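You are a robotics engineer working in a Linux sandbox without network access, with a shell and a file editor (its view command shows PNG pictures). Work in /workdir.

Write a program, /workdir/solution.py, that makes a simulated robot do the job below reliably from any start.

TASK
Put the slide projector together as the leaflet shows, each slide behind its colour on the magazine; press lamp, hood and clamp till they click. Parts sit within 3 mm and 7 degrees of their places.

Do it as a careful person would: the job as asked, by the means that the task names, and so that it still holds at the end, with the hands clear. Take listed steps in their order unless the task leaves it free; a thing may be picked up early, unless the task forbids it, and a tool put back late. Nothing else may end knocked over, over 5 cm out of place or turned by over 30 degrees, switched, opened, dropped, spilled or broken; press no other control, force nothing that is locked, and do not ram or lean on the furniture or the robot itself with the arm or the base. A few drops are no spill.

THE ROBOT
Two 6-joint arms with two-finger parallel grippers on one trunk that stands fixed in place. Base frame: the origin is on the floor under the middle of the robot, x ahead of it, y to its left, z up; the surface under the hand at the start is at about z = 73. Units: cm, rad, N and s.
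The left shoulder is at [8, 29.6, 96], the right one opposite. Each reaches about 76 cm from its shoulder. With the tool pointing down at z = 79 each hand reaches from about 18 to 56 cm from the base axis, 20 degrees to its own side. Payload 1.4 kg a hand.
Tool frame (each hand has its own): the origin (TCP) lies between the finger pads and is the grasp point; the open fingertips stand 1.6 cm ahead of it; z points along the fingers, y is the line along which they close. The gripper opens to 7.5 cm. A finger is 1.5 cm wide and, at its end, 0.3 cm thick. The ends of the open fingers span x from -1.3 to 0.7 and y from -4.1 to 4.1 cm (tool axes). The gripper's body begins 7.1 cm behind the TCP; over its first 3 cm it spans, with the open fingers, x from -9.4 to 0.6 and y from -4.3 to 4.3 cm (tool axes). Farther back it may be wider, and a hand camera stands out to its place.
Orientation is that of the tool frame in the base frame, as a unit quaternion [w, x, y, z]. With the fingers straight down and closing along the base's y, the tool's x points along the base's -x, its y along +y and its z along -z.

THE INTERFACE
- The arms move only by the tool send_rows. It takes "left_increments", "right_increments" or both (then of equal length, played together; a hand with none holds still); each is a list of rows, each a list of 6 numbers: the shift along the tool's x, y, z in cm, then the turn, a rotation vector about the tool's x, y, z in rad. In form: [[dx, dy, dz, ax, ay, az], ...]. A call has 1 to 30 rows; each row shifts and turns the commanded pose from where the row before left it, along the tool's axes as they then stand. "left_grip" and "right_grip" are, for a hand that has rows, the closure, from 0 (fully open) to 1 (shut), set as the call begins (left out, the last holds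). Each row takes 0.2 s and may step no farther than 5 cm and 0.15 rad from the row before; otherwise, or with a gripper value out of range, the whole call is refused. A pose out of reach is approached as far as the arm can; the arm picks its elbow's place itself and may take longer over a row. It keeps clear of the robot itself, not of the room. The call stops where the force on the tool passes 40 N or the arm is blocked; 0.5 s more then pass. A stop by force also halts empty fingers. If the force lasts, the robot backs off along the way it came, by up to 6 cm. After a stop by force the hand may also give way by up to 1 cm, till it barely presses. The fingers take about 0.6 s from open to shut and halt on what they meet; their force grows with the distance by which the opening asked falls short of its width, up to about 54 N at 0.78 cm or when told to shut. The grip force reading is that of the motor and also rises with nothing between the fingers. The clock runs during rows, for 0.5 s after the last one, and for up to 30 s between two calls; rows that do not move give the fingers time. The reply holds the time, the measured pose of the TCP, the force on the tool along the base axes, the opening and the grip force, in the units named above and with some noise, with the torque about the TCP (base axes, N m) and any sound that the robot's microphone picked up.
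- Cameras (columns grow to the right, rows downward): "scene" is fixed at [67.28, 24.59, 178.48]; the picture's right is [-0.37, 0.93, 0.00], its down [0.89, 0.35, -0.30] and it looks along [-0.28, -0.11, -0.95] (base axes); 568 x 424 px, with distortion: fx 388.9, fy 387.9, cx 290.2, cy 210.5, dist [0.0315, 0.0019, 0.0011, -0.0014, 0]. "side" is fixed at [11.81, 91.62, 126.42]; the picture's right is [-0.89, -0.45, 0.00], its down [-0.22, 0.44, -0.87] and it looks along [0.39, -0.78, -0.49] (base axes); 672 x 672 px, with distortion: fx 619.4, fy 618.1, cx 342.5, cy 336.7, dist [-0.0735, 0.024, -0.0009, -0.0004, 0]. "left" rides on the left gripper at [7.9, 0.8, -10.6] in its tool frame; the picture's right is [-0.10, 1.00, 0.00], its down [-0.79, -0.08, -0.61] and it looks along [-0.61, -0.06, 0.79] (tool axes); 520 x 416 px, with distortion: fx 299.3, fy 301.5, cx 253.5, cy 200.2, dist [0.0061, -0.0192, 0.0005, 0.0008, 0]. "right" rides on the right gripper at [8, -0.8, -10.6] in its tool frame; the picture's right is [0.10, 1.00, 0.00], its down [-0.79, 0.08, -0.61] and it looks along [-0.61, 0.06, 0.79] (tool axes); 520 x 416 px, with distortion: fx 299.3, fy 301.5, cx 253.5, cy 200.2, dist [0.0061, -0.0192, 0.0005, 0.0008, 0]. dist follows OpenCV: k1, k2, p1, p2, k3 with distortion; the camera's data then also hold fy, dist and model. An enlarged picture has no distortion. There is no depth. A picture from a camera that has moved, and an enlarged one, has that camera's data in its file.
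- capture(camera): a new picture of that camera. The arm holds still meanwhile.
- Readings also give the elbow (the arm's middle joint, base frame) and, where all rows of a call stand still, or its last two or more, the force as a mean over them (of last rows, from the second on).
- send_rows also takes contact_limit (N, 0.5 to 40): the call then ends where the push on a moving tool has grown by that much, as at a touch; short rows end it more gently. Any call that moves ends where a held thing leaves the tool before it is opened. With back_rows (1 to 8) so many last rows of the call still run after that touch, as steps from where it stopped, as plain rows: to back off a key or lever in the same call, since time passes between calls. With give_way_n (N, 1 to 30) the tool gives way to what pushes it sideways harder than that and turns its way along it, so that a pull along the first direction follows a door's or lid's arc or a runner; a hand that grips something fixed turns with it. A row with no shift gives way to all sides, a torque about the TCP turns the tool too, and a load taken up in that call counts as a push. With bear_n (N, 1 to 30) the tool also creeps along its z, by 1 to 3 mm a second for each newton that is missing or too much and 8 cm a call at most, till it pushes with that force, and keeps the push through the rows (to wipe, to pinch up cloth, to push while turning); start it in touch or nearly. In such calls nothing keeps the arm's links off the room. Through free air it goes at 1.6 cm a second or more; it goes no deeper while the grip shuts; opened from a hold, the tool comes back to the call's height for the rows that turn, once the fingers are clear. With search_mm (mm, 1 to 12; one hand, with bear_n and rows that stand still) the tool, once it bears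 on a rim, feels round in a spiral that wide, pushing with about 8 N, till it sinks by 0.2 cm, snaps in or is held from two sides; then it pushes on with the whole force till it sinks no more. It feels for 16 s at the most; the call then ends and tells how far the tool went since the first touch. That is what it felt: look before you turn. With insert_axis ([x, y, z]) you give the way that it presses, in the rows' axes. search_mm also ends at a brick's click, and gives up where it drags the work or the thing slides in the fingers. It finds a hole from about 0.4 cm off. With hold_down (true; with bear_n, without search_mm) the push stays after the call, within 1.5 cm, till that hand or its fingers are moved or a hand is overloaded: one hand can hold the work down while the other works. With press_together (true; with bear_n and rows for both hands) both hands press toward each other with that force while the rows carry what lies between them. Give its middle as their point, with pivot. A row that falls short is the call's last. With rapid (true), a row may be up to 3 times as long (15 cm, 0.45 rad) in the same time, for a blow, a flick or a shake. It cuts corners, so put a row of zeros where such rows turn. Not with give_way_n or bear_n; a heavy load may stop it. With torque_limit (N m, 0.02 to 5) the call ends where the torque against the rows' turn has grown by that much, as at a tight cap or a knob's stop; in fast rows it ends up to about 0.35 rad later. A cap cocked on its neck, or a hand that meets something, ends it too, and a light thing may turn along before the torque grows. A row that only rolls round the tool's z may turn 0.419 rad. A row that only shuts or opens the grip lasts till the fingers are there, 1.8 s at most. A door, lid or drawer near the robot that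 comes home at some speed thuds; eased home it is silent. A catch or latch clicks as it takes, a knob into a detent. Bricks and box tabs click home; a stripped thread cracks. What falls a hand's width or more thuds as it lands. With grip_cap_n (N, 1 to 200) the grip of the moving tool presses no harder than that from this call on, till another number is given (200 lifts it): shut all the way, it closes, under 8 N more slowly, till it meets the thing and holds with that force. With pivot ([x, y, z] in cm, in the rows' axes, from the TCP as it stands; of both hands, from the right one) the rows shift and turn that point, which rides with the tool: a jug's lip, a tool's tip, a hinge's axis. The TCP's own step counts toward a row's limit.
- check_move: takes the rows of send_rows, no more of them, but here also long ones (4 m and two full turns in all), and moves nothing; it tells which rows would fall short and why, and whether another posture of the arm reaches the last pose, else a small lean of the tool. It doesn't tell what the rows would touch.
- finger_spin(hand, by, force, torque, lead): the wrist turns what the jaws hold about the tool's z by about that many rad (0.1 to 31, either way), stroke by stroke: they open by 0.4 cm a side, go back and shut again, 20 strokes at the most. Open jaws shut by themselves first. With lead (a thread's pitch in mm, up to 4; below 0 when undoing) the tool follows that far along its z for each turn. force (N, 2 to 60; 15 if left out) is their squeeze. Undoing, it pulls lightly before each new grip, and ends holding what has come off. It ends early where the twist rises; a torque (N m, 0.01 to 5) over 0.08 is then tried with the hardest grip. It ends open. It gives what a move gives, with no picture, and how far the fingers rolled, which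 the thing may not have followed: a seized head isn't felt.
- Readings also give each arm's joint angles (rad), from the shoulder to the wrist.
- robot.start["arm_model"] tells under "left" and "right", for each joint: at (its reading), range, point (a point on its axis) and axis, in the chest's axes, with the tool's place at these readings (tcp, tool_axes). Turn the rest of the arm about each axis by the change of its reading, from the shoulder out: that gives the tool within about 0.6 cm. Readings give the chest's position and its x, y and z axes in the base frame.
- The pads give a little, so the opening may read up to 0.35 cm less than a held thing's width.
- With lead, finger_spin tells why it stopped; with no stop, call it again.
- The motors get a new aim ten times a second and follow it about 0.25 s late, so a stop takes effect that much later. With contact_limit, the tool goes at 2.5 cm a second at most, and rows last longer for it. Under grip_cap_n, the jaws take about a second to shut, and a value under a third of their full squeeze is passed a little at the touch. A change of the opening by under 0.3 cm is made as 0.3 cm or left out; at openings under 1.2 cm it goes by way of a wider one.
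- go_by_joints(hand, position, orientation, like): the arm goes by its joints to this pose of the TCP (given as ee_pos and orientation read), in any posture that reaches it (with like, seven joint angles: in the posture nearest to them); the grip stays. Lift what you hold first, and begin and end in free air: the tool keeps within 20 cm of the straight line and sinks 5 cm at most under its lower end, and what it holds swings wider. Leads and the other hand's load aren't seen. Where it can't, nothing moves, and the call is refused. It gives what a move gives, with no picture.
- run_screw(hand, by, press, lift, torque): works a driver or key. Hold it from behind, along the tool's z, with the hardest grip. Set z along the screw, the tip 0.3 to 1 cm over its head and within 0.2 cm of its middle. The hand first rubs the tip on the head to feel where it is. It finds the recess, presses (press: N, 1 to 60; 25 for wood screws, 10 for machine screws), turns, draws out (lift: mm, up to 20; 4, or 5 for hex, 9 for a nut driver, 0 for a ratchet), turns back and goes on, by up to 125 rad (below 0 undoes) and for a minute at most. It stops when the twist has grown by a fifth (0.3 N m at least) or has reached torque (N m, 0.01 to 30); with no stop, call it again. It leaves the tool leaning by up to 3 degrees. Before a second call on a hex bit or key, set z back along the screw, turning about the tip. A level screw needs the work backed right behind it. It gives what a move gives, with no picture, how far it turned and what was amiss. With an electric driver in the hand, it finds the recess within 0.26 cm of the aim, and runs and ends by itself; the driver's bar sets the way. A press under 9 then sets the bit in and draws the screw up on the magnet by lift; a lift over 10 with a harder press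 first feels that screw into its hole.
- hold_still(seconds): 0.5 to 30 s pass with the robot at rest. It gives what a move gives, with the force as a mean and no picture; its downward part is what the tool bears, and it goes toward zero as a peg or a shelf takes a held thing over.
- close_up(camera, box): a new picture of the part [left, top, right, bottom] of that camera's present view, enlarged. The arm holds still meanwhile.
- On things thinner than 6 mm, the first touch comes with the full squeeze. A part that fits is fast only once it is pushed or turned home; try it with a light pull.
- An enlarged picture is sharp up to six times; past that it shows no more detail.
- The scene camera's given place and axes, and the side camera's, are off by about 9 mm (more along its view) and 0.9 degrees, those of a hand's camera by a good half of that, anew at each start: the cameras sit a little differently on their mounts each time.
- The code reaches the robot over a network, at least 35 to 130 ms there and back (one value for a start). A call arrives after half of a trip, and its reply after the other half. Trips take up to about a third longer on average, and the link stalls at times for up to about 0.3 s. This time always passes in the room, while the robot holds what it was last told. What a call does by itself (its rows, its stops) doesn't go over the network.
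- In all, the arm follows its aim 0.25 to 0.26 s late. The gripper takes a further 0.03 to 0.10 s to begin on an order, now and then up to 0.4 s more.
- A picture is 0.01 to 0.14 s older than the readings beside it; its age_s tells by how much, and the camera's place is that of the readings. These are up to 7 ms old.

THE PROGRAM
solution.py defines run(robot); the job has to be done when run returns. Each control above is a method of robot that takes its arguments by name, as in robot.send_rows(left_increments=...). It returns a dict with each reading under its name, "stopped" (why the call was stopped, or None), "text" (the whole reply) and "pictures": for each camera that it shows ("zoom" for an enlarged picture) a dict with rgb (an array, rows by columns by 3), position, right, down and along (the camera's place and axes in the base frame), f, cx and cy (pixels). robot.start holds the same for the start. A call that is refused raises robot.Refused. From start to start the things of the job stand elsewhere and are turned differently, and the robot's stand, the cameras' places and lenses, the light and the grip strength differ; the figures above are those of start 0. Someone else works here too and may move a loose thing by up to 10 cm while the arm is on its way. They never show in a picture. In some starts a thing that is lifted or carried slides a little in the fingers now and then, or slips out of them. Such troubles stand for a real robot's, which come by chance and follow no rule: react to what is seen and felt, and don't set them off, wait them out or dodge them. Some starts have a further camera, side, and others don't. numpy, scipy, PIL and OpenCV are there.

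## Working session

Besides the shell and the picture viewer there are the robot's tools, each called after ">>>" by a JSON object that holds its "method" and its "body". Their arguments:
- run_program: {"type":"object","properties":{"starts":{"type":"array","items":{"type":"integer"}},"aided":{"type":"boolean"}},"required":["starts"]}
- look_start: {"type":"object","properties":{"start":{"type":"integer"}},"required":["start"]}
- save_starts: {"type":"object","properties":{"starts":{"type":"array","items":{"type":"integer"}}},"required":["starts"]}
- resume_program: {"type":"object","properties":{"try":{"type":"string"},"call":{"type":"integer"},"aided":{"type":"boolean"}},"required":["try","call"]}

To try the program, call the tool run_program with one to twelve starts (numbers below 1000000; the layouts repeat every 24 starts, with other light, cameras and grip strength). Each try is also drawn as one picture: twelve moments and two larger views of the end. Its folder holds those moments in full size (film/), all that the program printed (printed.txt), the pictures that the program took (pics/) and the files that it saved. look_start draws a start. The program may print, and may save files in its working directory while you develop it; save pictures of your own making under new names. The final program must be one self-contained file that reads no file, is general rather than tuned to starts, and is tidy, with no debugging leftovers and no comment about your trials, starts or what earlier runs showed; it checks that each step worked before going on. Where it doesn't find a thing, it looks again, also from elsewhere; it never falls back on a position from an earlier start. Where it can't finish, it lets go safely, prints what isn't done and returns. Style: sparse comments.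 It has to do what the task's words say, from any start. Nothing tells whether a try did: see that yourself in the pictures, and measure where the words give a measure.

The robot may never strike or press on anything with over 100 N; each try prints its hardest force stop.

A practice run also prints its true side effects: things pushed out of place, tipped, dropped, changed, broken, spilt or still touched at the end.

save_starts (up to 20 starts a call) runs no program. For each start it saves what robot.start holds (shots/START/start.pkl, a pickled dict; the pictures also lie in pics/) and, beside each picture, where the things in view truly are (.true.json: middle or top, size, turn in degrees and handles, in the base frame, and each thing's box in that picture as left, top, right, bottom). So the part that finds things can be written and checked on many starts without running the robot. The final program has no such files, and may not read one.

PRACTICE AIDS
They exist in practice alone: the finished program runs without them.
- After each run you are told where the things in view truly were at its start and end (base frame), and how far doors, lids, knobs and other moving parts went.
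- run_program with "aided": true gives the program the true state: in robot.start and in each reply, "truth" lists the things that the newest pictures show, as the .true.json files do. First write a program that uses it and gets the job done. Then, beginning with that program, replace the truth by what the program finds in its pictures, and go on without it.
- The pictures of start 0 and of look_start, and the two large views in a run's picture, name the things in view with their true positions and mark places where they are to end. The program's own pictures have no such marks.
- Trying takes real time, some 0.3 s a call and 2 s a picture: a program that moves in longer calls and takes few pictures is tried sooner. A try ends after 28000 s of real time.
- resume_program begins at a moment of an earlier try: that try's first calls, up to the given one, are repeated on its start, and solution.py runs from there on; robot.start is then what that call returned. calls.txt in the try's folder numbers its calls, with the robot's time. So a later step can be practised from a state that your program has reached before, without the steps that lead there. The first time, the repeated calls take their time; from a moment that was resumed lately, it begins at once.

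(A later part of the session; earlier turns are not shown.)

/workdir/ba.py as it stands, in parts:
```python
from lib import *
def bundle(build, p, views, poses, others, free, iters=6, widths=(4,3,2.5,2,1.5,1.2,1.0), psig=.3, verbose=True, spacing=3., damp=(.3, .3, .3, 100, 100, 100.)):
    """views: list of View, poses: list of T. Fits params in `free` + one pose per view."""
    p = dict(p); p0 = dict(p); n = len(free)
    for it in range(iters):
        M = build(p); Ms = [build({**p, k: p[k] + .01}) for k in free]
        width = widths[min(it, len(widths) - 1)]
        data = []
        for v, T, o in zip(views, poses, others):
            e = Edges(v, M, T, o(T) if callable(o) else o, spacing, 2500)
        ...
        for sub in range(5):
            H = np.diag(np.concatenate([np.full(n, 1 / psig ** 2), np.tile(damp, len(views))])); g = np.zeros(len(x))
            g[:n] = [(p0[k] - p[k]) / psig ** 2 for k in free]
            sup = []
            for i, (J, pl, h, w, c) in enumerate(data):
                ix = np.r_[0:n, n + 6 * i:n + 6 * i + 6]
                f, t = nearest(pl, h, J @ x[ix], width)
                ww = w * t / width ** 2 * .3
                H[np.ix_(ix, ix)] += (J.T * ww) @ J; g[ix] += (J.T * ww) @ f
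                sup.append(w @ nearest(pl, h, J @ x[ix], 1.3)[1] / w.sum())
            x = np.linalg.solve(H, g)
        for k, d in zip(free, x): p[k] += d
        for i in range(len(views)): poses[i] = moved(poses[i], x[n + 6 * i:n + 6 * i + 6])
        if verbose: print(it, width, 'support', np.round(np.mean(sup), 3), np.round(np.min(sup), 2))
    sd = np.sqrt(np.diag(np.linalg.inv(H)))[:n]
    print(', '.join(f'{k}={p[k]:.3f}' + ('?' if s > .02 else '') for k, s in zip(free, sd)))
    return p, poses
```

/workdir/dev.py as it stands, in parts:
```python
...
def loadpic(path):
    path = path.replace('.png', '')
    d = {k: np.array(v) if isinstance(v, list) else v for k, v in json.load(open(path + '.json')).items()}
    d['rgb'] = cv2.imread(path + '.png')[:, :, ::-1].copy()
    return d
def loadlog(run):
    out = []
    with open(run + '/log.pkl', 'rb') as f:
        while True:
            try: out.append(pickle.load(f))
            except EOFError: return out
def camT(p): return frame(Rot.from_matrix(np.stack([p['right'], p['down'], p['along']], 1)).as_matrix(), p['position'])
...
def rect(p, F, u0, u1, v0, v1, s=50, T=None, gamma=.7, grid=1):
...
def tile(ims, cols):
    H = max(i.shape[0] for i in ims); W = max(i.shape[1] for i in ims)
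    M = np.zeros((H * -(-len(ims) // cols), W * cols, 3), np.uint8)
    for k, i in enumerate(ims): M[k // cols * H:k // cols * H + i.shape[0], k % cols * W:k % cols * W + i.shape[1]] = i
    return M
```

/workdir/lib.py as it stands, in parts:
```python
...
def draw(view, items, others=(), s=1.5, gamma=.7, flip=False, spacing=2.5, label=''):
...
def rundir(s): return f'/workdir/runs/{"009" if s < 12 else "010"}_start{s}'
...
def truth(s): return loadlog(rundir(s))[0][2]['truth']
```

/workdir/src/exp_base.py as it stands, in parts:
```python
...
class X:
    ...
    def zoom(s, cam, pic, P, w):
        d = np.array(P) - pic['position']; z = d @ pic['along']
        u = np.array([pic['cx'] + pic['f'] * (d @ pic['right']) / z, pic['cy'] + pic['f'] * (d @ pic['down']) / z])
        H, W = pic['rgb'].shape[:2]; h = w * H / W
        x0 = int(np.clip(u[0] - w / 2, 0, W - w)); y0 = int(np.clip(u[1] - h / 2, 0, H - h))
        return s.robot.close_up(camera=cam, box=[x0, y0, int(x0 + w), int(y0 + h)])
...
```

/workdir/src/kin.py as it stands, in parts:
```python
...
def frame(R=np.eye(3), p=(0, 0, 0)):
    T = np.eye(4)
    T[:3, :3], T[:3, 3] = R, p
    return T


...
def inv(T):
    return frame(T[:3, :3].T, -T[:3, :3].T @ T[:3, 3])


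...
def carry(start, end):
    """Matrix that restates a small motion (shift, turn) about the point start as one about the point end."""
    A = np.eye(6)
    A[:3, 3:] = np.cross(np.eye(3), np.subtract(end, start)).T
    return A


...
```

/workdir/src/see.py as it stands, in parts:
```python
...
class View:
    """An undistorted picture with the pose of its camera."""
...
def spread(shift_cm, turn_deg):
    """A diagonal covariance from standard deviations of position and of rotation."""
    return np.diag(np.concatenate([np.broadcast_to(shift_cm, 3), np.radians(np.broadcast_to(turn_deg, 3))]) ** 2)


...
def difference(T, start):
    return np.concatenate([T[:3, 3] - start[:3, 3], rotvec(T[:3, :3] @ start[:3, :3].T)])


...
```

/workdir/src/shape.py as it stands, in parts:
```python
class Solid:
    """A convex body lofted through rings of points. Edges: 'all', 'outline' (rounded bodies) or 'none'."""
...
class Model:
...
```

View /workdir/v/a.png

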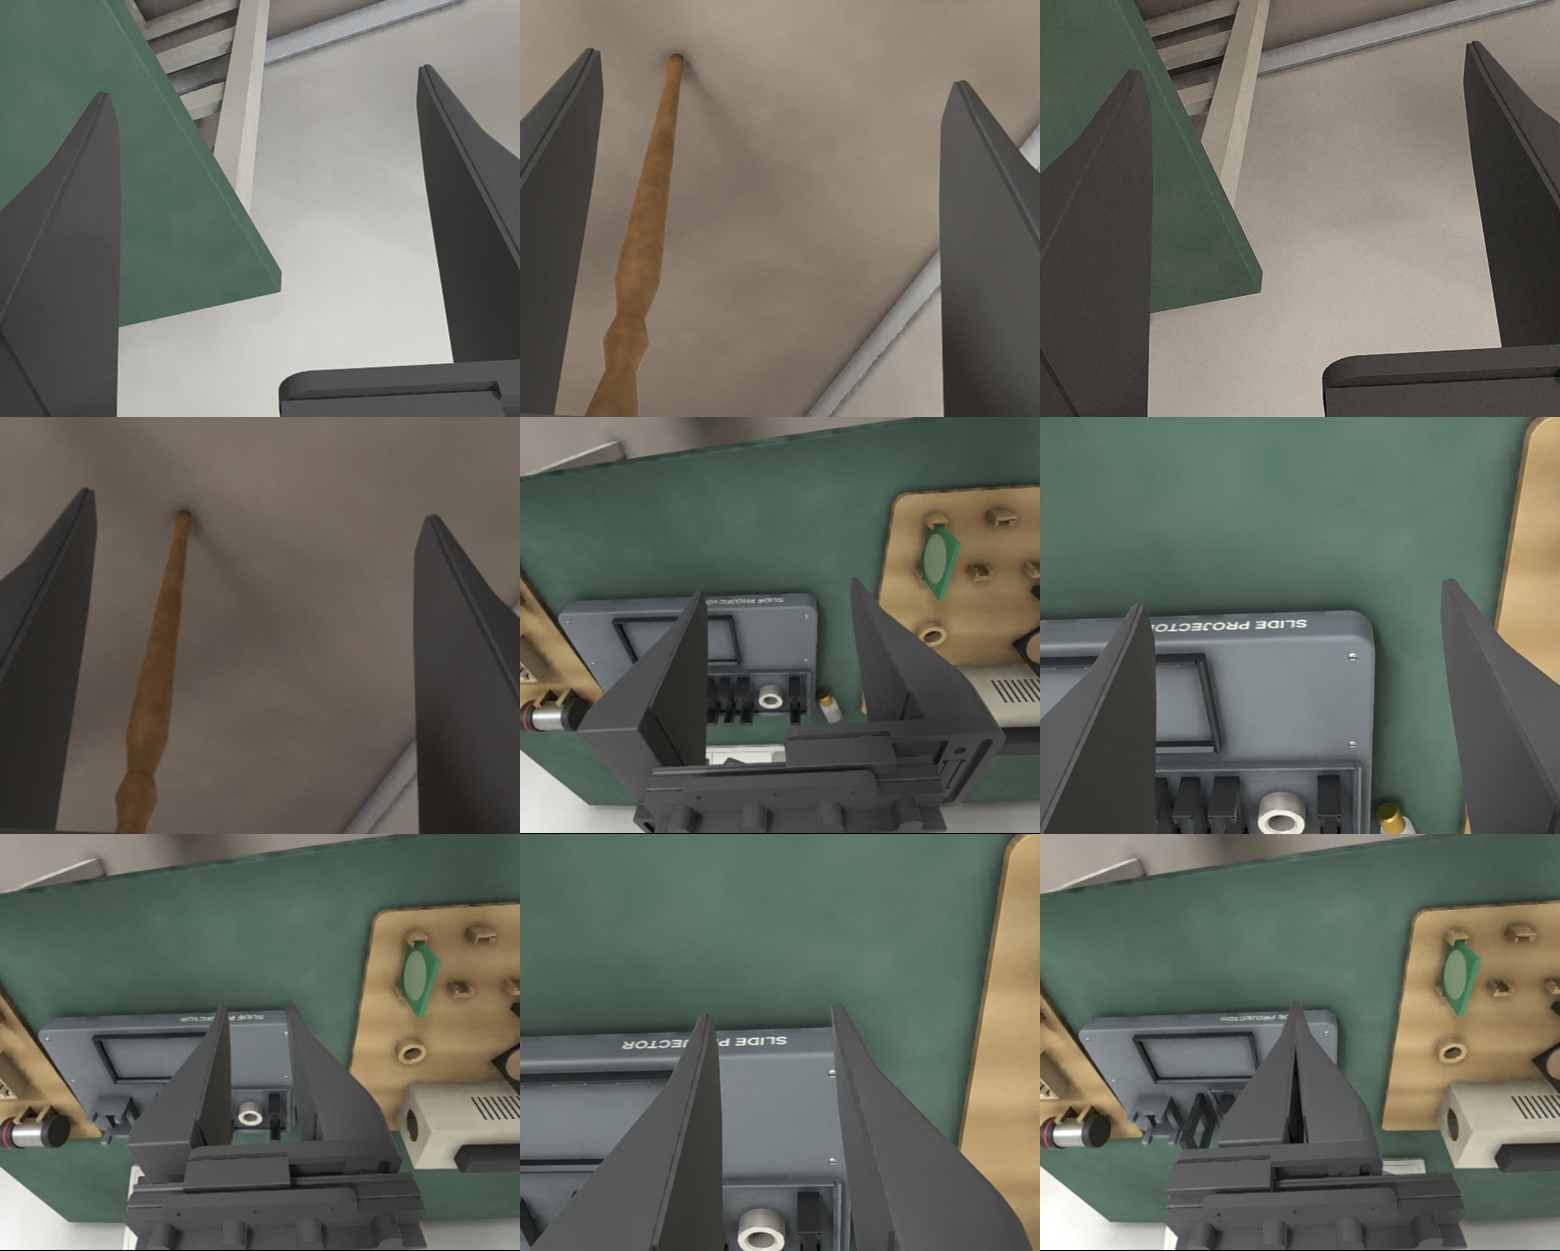

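View /workdir/v/b.png

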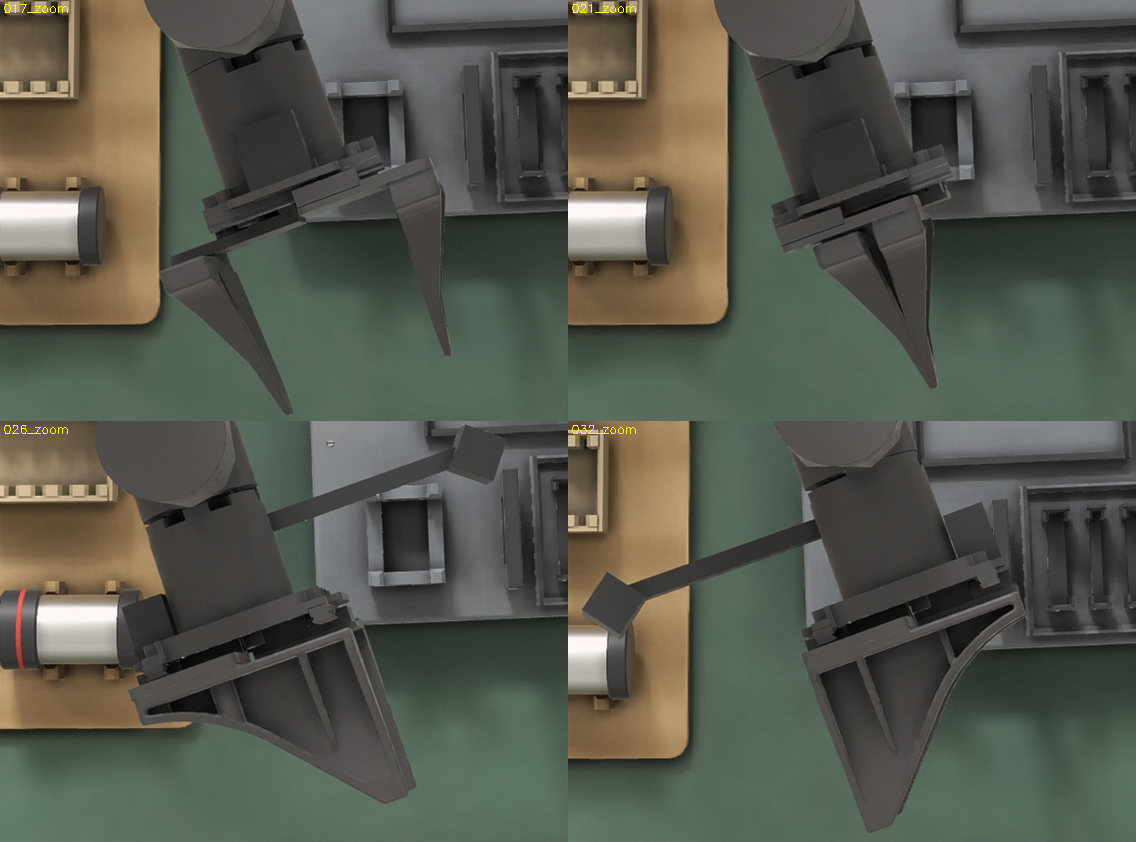

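```bash
cd /workdir && export OMP_NUM_THREADS=1 OPENBLAS_NUM_THREADS=1 && python - <<'E'
from lib import *
L=loadlog('runs/008_start2'); cams,_=pickle.load(open('cams.pkl','rb'))
def pose(r,h):
    q=r[h+'_orientation']; return frame(Rot.from_quat([q[1],q[2],q[3],q[0]]).as_matrix(),r[h+'_ee_pos'])
last=None; ims=[]
for i,(n,a,r) in enumerate(L):
    if 'right_ee_pos' in r: last=r
    if n=='close_up' and i in (17,21,26,32):
        p=loadpic(f'runs/008_start2/pics/{i:03d}_zoom'); T=pose(last,'right'); print(i,last['right_opening'],T[:3].ravel())
        F=T@(frame(np.array([[1,0,0],[0,0,-1],[0,1,0]]),[0,0,0]) if i>22 else frame(np.array([[0,0,1],[1,0,0],[0,1,0]]),[0,0,0]))
        ims.append(rect(p,F,-12 if i>22 else -11,10 if i>22 else 11,-19,3,s=30,T=cams[2],gamma=.6))
cv2.imwrite('v/a.png',tile(ims,2))
E
```

```text
Traceback (most recent call last):
  File "<stdin>", line 12, in <module>
  File "/workdir/dev.py", line 33, in tile
    H = max(i.shape[0] for i in ims); W = max(i.shape[1] for i in ims)
ValueError: max() iterable argument is empty
```

View /workdir/v/a.png

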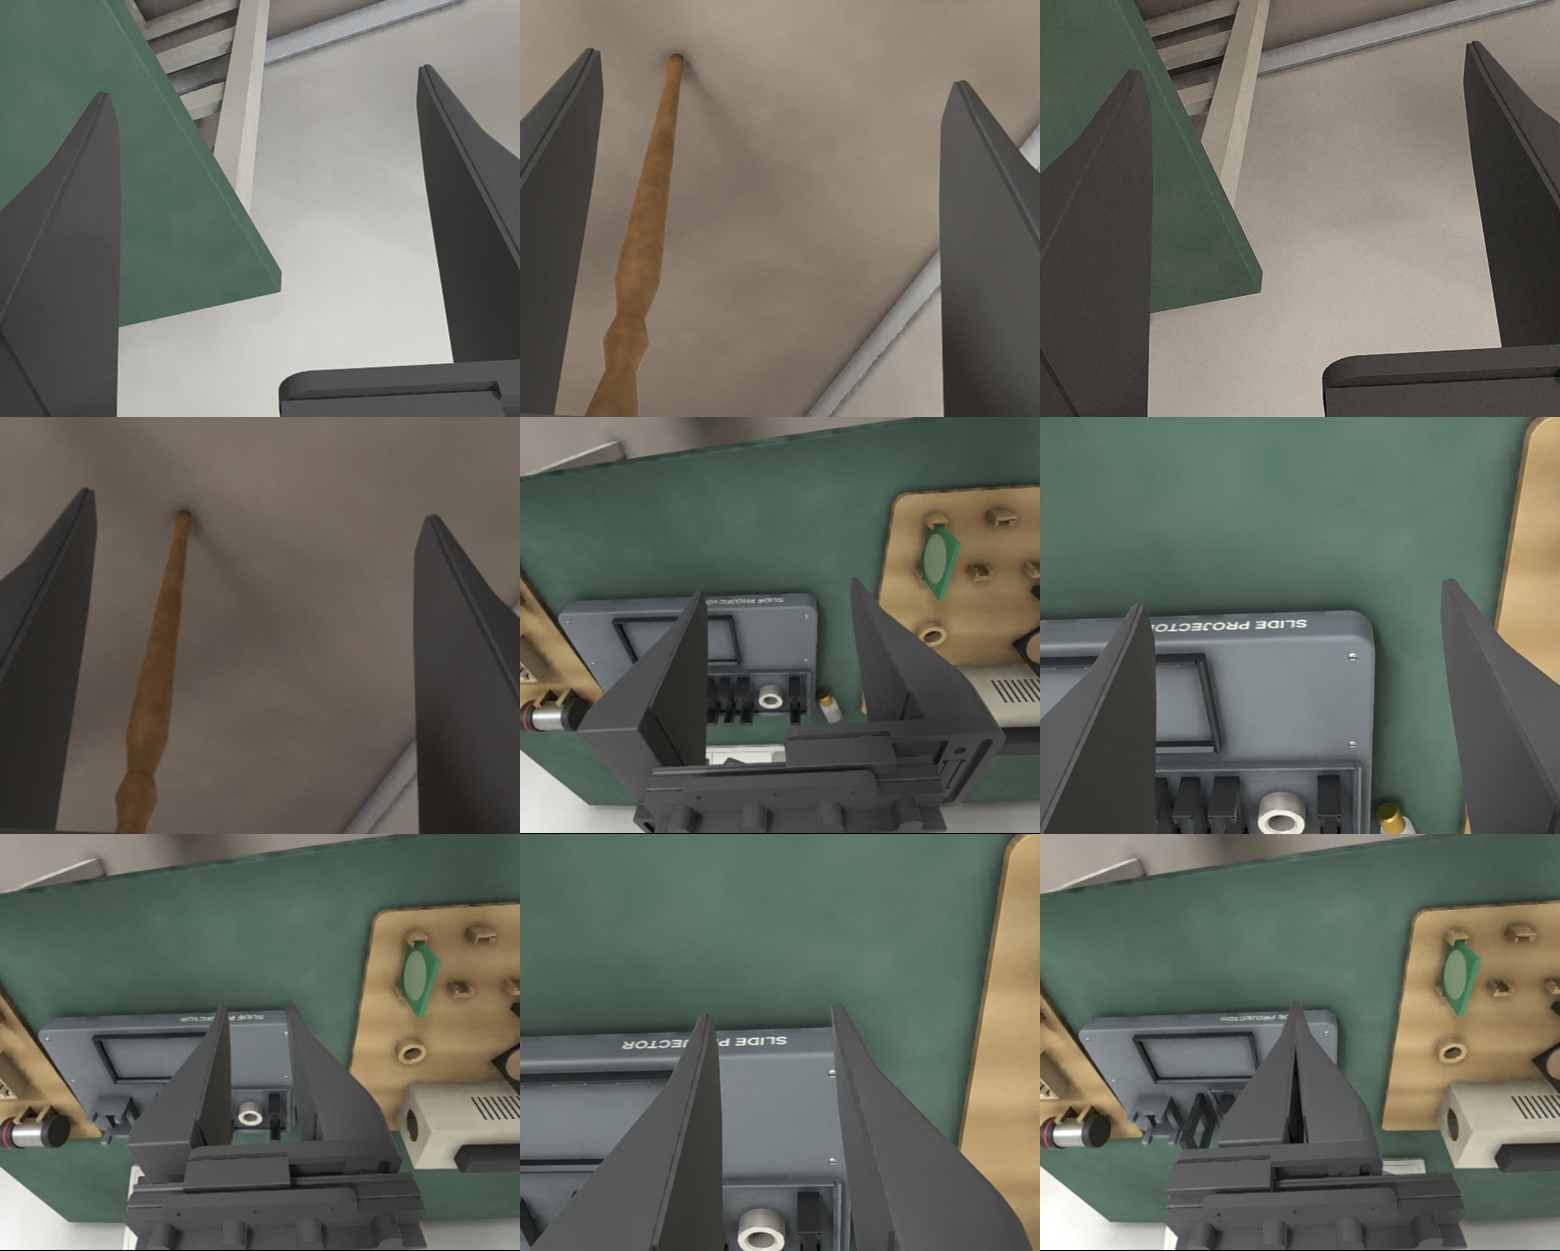

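```bash
cd /workdir && export OMP_NUM_THREADS=1 OPENBLAS_NUM_THREADS=1 && cat >> lib.py <<'E'
def tpose(r,h):
    q=r[h+'_orientation']; return frame(Rot.from_quat([q[1],q[2],q[3],q[0]]).as_matrix(),r[h+'_ee_pos'])
E
rm v/a.png; python - <<'E'
from lib import *
L=loadlog('runs/008_start2'); cams,_=pickle.load(open('cams.pkl','rb'))
last=None; ims=[]; zs=sorted(glob.glob('runs/008_start2/pics/*zoom.png')); k=0
for i,(n,a,r) in enumerate(L):
    if 'right_ee_pos' in r: last=r
    if n=='close_up':
        f=zs[k]; k+=1; i=int(f[-12:-9])
        if i not in (17,21,26,32): continue
        p=loadpic(f); T=tpose(last,'right'); print(i,last['right_opening'],T[:3].ravel())
        F=T@(frame(np.array([[1,0,0],[0,0,-1],[0,1,0]]),[0,0,0]) if i>22 else frame(np.array([[0,0,1],[1,0,0],[0,1,0]]),[0,0,0]))
        ims.append(rect(p,F,-12 if i>22 else -11,10 if i>22 else 11,-17,3,s=28,T=cams[2],gamma=.6))
cv2.imwrite('v/a.png',tile(ims,2))
E
```

```text
17 7.49 [  0.009  -0.266   0.964  61.8     0.004   0.964   0.266 -11.85   -1.      0.001   0.01   98.45 ]
21 0.0 [ -0.01   -0.257   0.966  61.94   -0.003   0.967   0.256 -12.04   -1.     -0.     -0.01   97.61 ]
26 7.49 [ -0.255  -0.009   0.967  62.12    0.967  -0.      0.255 -12.04   -0.002   1.      0.009  98.23 ]
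32 7.49 [  0.266  -0.01    0.964  61.97   -0.964   0.003   0.266 -12.03   -0.005  -1.     -0.009  97.86 ]
```

View /workdir/v/a.png

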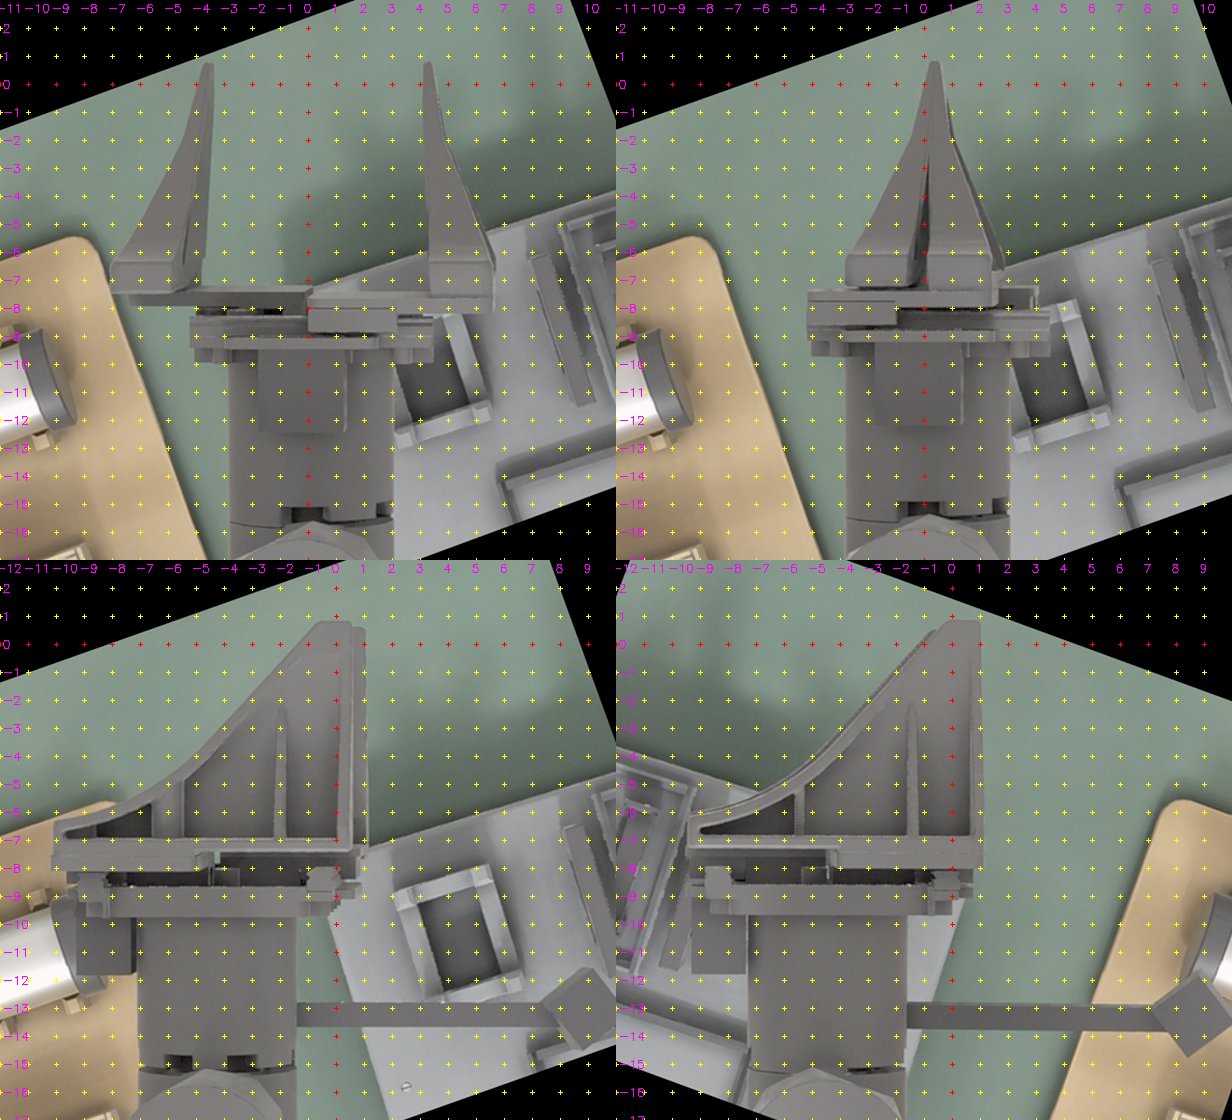

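```bash
cd /workdir && export OMP_NUM_THREADS=1 OPENBLAS_NUM_THREADS=1 && cat > m_fing.py <<'E'
from ba import *
ZS=(1.6,1.45,0.,-1.2,-2.6,-3.9,-5.2)
def hand_model(p,opening):
    out=[]
    for s in (-1,1):
        y=lambda v:s*(opening/2+v)
        rings=[[(p['f']-.08*(k==0),y(p['ia']+p['ib']*(1.6-z)),z),(p[f'b{k}'],y(p['ia']+p['ib']*(1.6-z)),z),(p[f'b{k}'],y(p[f'o{k}']),z),(p['f']-.08*(k==0),y(p[f'o{k}']),z)] for k,z in enumerate(ZS)]
        out+=[Solid(rings[k:k+2],'finger','outline') for k in range(len(ZS)-1)]
    return Model(out)
P=dict(f=.62,ia=0.,ib=.02,b0=-.4,b1=-.6,b2=-1.8,b3=-2.8,b4=-4.,b5=-5.5,b6=-8.,o0=.2,o1=.28,o2=.45,o3=.7,o4=1.2,o5=1.75,o6=2.3)
views=[];ops=[]
def handview(p,r,h): return View(p,inv(tpose(r,h))@camT(p))
for s in range(24):
    z=[p for p in map(loadpic,sorted(glob.glob(rundir(s)+'/pics/*_zoom.png'))) if p['position'][2]<130][:2]
    last=None
    for n,a,r in loadlog(rundir(s)):
        if 'left_ee_pos' in r: last=r
        if n=='close_up': break
    for p,h in zip(z,('left','right')): views.append(handview(p,last,h))
if __name__=='__main__':
    build=lambda p:hand_model(p,7.49); M=build(P); I=np.eye(4)
    def cov(v): A=carry(v.eye,[0,0,0]); return A@spread(.35,.5)@A.T
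    rs=[fit(v,M,I,cov(v)) for v in views]; print(np.round([r.support for r in rs],2)); poses=[r.pose for r in rs]; p=P
    for rep in range(3):
        p,poses=bundle(build,p,views,poses,[()]*48,[k for k in P if k not in('f','ia')],iters=5,widths=(6,4,3,2,1.5) if rep==0 else (3,2,1.5),verbose=False,damp=(3,3,3,1e4,1e4,1e4))
        M=build(p); rs=[fit(v,M,I,cov(v)) for v in views]; poses=[r.pose for r in rs]
    print(np.round([r.support for r in rs],2))
    E=np.array([difference(inv(T)@v.pose,v.pose) for v,T in zip(views,poses)])*[1,1,1,57.3,57.3,57.3]
    for k in (0,1): print(E[k::2].mean(0),E[k::2].std(0))
    print(np.array([v.eye for v in views[:8]]))
    cv2.imwrite('v/a.png',tile([draw(views[i],[(M,poses[i])],s=1,gamma=.6,spacing=3) for i in (0,1,2,3,4,5)],3))
E
rm -f v/a.png; python m_fing.py
```

```text
[0.52 0.56 0.5  0.58 0.54 0.61 0.58 0.59 0.5  0.54 0.54 0.57 0.56 0.56 0.59 0.58 0.61 0.54 0.5  0.61 0.49 0.57 0.56 0.58 0.56 0.57 0.55 0.58 0.57 0.6  0.56 0.55 0.58
 0.54 0.52 0.58 0.48 0.58 0.56 0.54 0.58 0.57 0.62 0.58 0.61 0.57 0.53 0.53]
ib=0.017, b0=-0.274?, b1=-0.659, b2=-2.030, b3=-2.867, b4=-3.877?, b5=-4.823?, b6=-7.998?, o0=0.200?, o1=0.241, o2=0.495, o3=0.702, o4=1.254, o5=1.784?, o6=2.300?
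ib=0.018, b0=-0.127?, b1=-0.639, b2=-2.000, b3=-2.828, b4=-3.825?, b5=-4.753?, b6=-7.994?, o0=0.200?, o1=0.242, o2=0.505, o3=0.722, o4=1.295, o5=1.833?, o6=2.300?
ib=0.028, b0=1.087?, b1=-0.505?, b2=-1.943, b3=-2.817, b4=-3.861?, b5=-4.836?, b6=-7.986?, o0=0.177?, o1=0.271, o2=0.541, o3=0.764, o4=1.352, o5=1.906?, o6=2.300?
[0.44 0.4  0.66 0.72 0.69 0.7  0.71 0.71 0.67 0.72 0.7  0.71 0.69 0.72 0.7  0.73 0.75 0.68 0.65 0.73 0.64 0.72 0.72 0.71 0.7  0.69 0.7  0.75 0.72 0.75 0.71 0.66 0.72
 0.7  0.66 0.7  0.65 0.73 0.7  0.71 0.69 0.72 0.72 0.73 0.72 0.69 0.69 0.69]
[ 0.211  0.107  0.048 -0.012 -0.377  0.107] [0.401 0.379 0.416 0.204 0.344 0.249]
[-0.103 -0.111 -0.093 -0.024 -0.382 -0.137] [0.355 0.256 0.463 0.247 0.325 0.242]
[[  7.798   0.805 -10.625]
 [  8.055  -0.723 -10.531]
 [  7.819   0.798 -10.597]
 [  8.036  -0.736 -10.557]
 [  7.78    0.806 -10.59 ]
 [  8.072  -0.76  -10.59 ]
 [  7.789   0.806 -10.645]
 [  8.048  -0.718 -10.59 ]]
```

View /workdir/v/a.png

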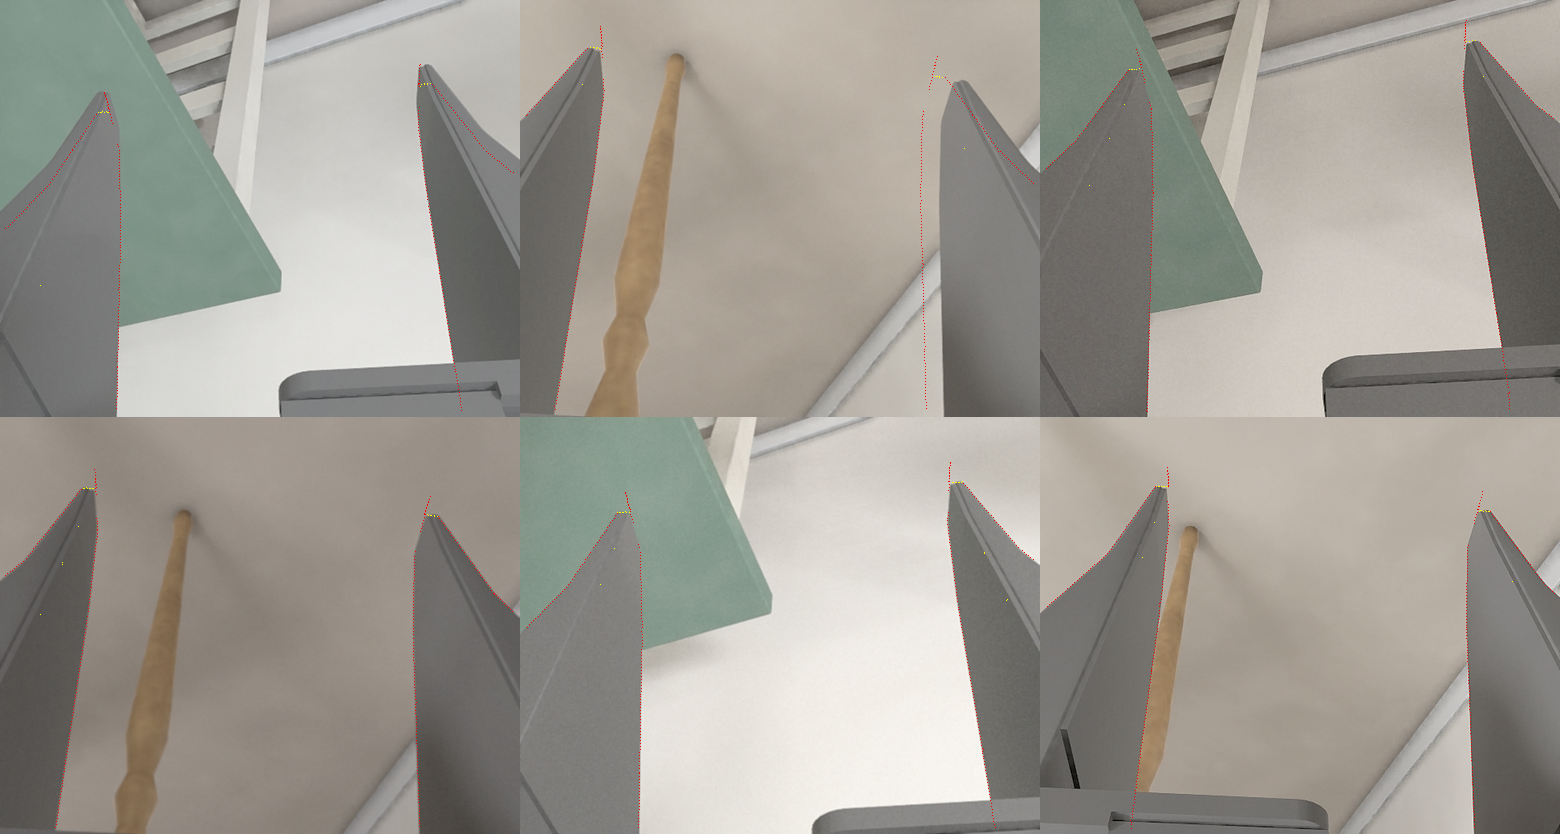

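```bash
cd /workdir && export OMP_NUM_THREADS=1 OPENBLAS_NUM_THREADS=1 && python - <<'E'
s=open('ba.py').read()
s=s.replace("damp=(.3, .3, .3, 100, 100, 100.)):","damp=(.3, .3, .3, 100, 100, 100.), priors=None):")
s=s.replace("                H[np.ix_(ix, ix)] +=","                if priors: jx=ix[n:]; H[np.ix_(jx,jx)]+=priors[i][1]; g[jx]-=priors[i][1]@difference(poses[i],priors[i][0])\n                H[np.ix_(ix, ix)] +=")
open('ba.py','w').write(s)
s=open('m_fing.py').read()
a=s.index('ZS='); b=s.index('views=[]')
s=s[:a]+'''def hand_model(p,opening):
    out=[]
    for s in (-1,1):
        y=lambda v:s*(opening/2+v)
        rings=[[(p['f'],y(p['ia']+p['ib']*(1.6-z)),z),(p[f'b{k}'],y(p['ia']+p['ib']*(1.6-z)),z),(p[f'b{k}'],y(p[f'o{k}']),z),(p['f'],y(p[f'o{k}']),z)] for k in range(4) for z in [p[f'z{k}']]]
        out+=[Solid(rings[k:k+2],'finger','outline') for k in range(3)]
    return Model(out)
P=dict(f=.62,ia=0.,ib=.02,z0=1.55,z1=-1.1,z2=-3.,z3=-4.5,b0=-.55,b1=-2.8,b2=-4.4,b3=-6.3,o0=.24,o1=.68,o2=1.4,o3=2.)
'''+s[b:]
s=s.replace("spread(.35,.5)","spread(.45,.45)").replace("not in('f','ia')","not in('f','z2','z3','b3','b2')").replace("damp=(3,3,3,1e4,1e4,1e4)","damp=(.1,)*6,priors=[(I,np.linalg.inv(cov(v))) for v in views]")
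open('m_fing.py','w').write(s)
E
rm -f v/a.png; python m_fing.py
```

```text
[0.59 0.34 0.58 0.67 0.63 0.67 0.65 0.67 0.58 0.64 0.63 0.65 0.64 0.65 0.67 0.69 0.7  0.63 0.56 0.68 0.57 0.66 0.64 0.66 0.65 0.65 0.63 0.69 0.68 0.7  0.66 0.63 0.67
 0.63 0.62 0.65 0.57 0.66 0.64 0.62 0.64 0.67 0.68 0.69 0.68 0.65 0.61 0.59]
ia=-0.045?, ib=0.047, z0=1.332?, z1=-1.159?, b0=-0.576, b1=-2.950, o0=0.250, o1=0.684?, o2=1.389?, o3=2.157?
ia=-0.045?, ib=0.050, z0=1.250?, z1=-1.247?, b0=-0.576, b1=-2.998, o0=0.255, o1=0.692?, o2=1.366?, o3=2.243?
ia=-0.048?, ib=0.052, z0=1.226?, z1=-1.273?, b0=-0.578, b1=-3.013, o0=0.255, o1=0.692?, o2=1.356?, o3=2.265?
[0.69 0.79 0.68 0.77 0.72 0.75 0.76 0.78 0.71 0.76 0.75 0.76 0.74 0.78 0.77 0.79 0.8  0.73 0.66 0.79 0.68 0.78 0.76 0.77 0.74 0.73 0.75 0.8  0.78 0.8  0.77 0.72 0.75
 0.74 0.73 0.74 0.68 0.77 0.75 0.75 0.74 0.79 0.77 0.79 0.76 0.74 0.74 0.72]
[ 0.091  0.067 -0.136  0.012 -0.088 -0.129] [0.395 0.378 0.438 0.212 0.231 0.253]
[-0.227 -0.075 -0.226 -0.019 -0.083  0.085] [0.373 0.243 0.485 0.233 0.281 0.259]
[[  7.798   0.805 -10.625]
 [  8.055  -0.723 -10.531]
 [  7.819   0.798 -10.597]
 [  8.036  -0.736 -10.557]
 [  7.78    0.806 -10.59 ]
 [  8.072  -0.76  -10.59 ]
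 [  7.789   0.806 -10.645]
 [  8.048  -0.718 -10.59 ]]
```

```bash
cd /workdir && export OMP_NUM_THREADS=1 OPENBLAS_NUM_THREADS=1
cp src/models.py src/models_param.py; python - <<'E'
from lib import *
cams,trays=pickle.load(open('cams.pkl','rb'))
for s in range(24):
    tr=truth(s); det=dict(pickle.load(open(f'v/det{s}.pkl','rb')))
    line=f'{s:2d}'
    for t in tr:
        n=t['name']; c=np.array(t['centre']); 
        if n.endswith('slide') or n in('lamp mirror','heat filter'): continue
        if 'magazine' in n: line+=f" mag({c[0]:.0f},{c[1]:.0f})"; continue
        line+=f" {n.split()[-1][:4]}({c[0]:.0f},{c[1]:.0f},{c[2]-73:.2f}|{t['yaw']:.0f},{t['tilt']:.0f})"
    T=det['clamp']; line+=f" cl({T[0,3]:.0f},{T[1,3]:.0f}|{np.degrees(np.arctan2(T[1,2],T[0,2])):.0f})"
    print(line)
E
```

```text
 0 proj(51,14,4.80|-94,0) cond(50,52,3.30|49,0) cond(44,52,3.30|1,0) lens(57,-8,3.30|-91,1) mag(47,-13) lamp(62,30,1.10|106,90) hood(58,48,5.10|-93,0) cl(47,-27|108)
 1 proj(49,12,4.80|-98,0) cond(47,40,3.30|70,0) cond(48,55,0.70|-66,91) lens(58,-4,2.20|-157,76) mag(49,-18) lamp(48,30,1.90|92,90) hood(59,36,5.10|-87,0) cl(63,-16|9)
 2 proj(46,-2,4.80|-92,0) cond(45,26,3.30|40,0) cond(39,23,3.30|-172,0) lens(54,-30,3.30|-94,1) mag(44,-33) lamp(30,5,1.10|-95,90) hood(58,26,5.10|0,0) cl(49,-44|-179)
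 3 proj(50,11,4.80|-90,0) cond(42,48,3.30|23,0) cond(39,39,3.30|-171,0) lens(59,-5,2.20|-179,101) mag(49,-18) lamp(47,30,1.90|3,90) hood(59,42,5.10|81,0) cl(68,-19|123)
 4 proj(54,7,4.80|-88,0) cond(47,39,3.30|-88,0) cond(54,42,3.30|-27,0) lens(67,-13,2.80|155,15) mag(53,-22) lamp(50,25,1.90|33,90) hood(65,35,5.10|71,0) cl(60,-29|62)
 5 proj(59,7,4.80|-89,0) cond(57,34,3.30|-4,0) cond(49,50,0.70|-56,89) lens(68,-18,3.30|-91,1) mag(58,-22) lamp(56,27,1.90|98,90) hood(76,38,5.00|-128,6) cl(69,-30|-87)
 6 proj(55,8,4.80|162,0) cond(57,36,3.30|164,0) cond(54,49,0.80|87,94) lens(64,-18,3.30|-90,1) mag(56,-22) lamp(58,25,1.90|71,90) hood(67,37,5.10|-125,0) cl(70,-33|4)
 7 proj(56,4,4.80|-29,0) cond(56,43,3.30|-33,0) cond(53,36,3.30|-115,0) lens(64,-19,3.30|-89,1) mag(54,-21) lamp(50,30,1.90|33,90) hood(69,37,5.10|-28,0) cl(70,-32|68)
 8 proj(47,-4,4.80|-93,0) cond(33,29,3.30|153,0) cond(43,27,3.30|-166,0) lens(63,-22,2.20|-88,124) mag(45,-32) lamp(36,14,1.40|19,97) hood(58,27,5.10|156,0) cl(54,-39|-174)
 9 proj(49,17,4.80|-90,0) cond(48,55,3.30|28,0) cond(51,45,3.30|-157,0) lens(59,-9,3.30|-89,1) mag(49,-13) lamp(52,36,1.90|110,90) hood(62,47,5.10|40,0) cl(59,-30|-167)
10 proj(51,13,4.80|-88,0) cond(41,50,3.30|94,0) cond(54,54,0.70|122,89) lens(62,-10,3.00|-170,11) mag(50,-19) lamp(52,35,1.90|146,90) hood(63,41,5.10|19,0) cl(33,-24|-16)
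11 proj(51,5,4.80|174,0) cond(48,32,3.30|-74,0) cond(47,38,3.30|-113,0) lens(58,-23,3.30|-91,1) mag(47,-27) lamp(50,22,1.90|106,90) hood(64,31,5.10|163,6) cl(61,-30|-115)
12 proj(46,7,4.80|-85,0) cond(44,43,3.30|-39,0) cond(42,32,3.30|-144,0) lens(58,-8,2.20|4,169) mag(42,-24) lamp(47,27,1.90|115,90) hood(53,37,5.10|-84,0) cl(58,-34|156)
13 proj(55,1,4.80|24,0) cond(46,40,3.30|-93,0) cond(50,32,3.30|-103,0) lens(64,-10,2.20|-7,148) mag(54,-28) lamp(58,14,1.10|-31,90) hood(66,23,5.10|2,0) cl(61,-38|85)
14 proj(54,0,4.80|-4,0) cond(44,37,2.80|-102,45) cond(54,39,3.30|-60,0) lens(65,-18,3.00|-164,0) mag(53,-28) lamp(46,22,1.90|-135,90) hood(61,22,5.10|-130,0) cl(64,-40|83)
15 proj(44,6,4.80|-90,0) cond(48,35,3.30|-9,0) cond(42,39,3.30|-147,0) lens(54,-12,2.70|-37,35) mag(44,-23) lamp(41,26,1.90|81,90) hood(62,36,4.90|41,5) cl(58,-37|112)
16 proj(50,-0,4.80|-92,0) cond(50,36,3.30|5,0) cond(44,45,0.70|-161,89) lens(59,-25,3.30|-93,1) mag(49,-29) lamp(58,15,1.10|127,90) hood(66,32,5.00|-98,10) cl(59,-42|123)
17 proj(53,8,4.80|-93,0) cond(52,50,3.30|55,0) cond(54,37,3.30|118,0) lens(59,-14,3.30|-90,1) mag(49,-18) lamp(36,27,1.10|-97,90) hood(65,43,5.00|9,6) cl(54,-27|-95)
18 proj(54,16,4.80|-92,0) cond(60,41,3.30|156,0) cond(55,59,0.70|-128,90) lens(67,-4,3.00|114,0) mag(53,-12) lamp(52,35,1.90|-16,90) hood(70,46,5.10|103,0) cl(59,-20|167)
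19 proj(48,4,4.80|-95,0) cond(56,45,3.30|-140,0) cond(41,46,2.50|88,0) lens(54,-19,3.30|-90,1) mag(44,-23) lamp(52,19,1.10|75,90) hood(62,35,4.90|172,5) cl(62,-21|-129)
20 proj(54,0,4.80|161,0) cond(59,42,2.50|93,0) cond(52,33,3.30|-123,0) lens(64,-24,3.30|-90,1) mag(54,-28) lamp(57,16,1.10|150,90) hood(64,23,5.10|-160,0) cl(70,-25|141)
21 proj(51,1,4.80|-97,0) cond(46,38,3.30|-6,0) cond(47,28,3.30|137,0) lens(58,-24,3.30|-90,1) mag(48,-28) lamp(54,24,1.90|124,90) hood(62,28,5.10|-103,0) cl(65,-39|117)
22 proj(62,2,4.80|-97,0) cond(49,44,0.70|6,89) cond(61,44,0.80|90,93) lens(78,-8,2.20|159,13) mag(59,-28) lamp(52,26,1.90|91,90) hood(74,31,5.10|42,0) cl(44,-38|-84)
23 proj(55,11,4.80|-172,0) cond(58,37,3.30|-164,0) cond(54,49,3.30|52,0) lens(64,-13,3.30|-92,1) mag(54,-16) lamp(54,33,3.80|-93,0) hood(66,38,5.10|93,0) cl(69,-31|42)
```

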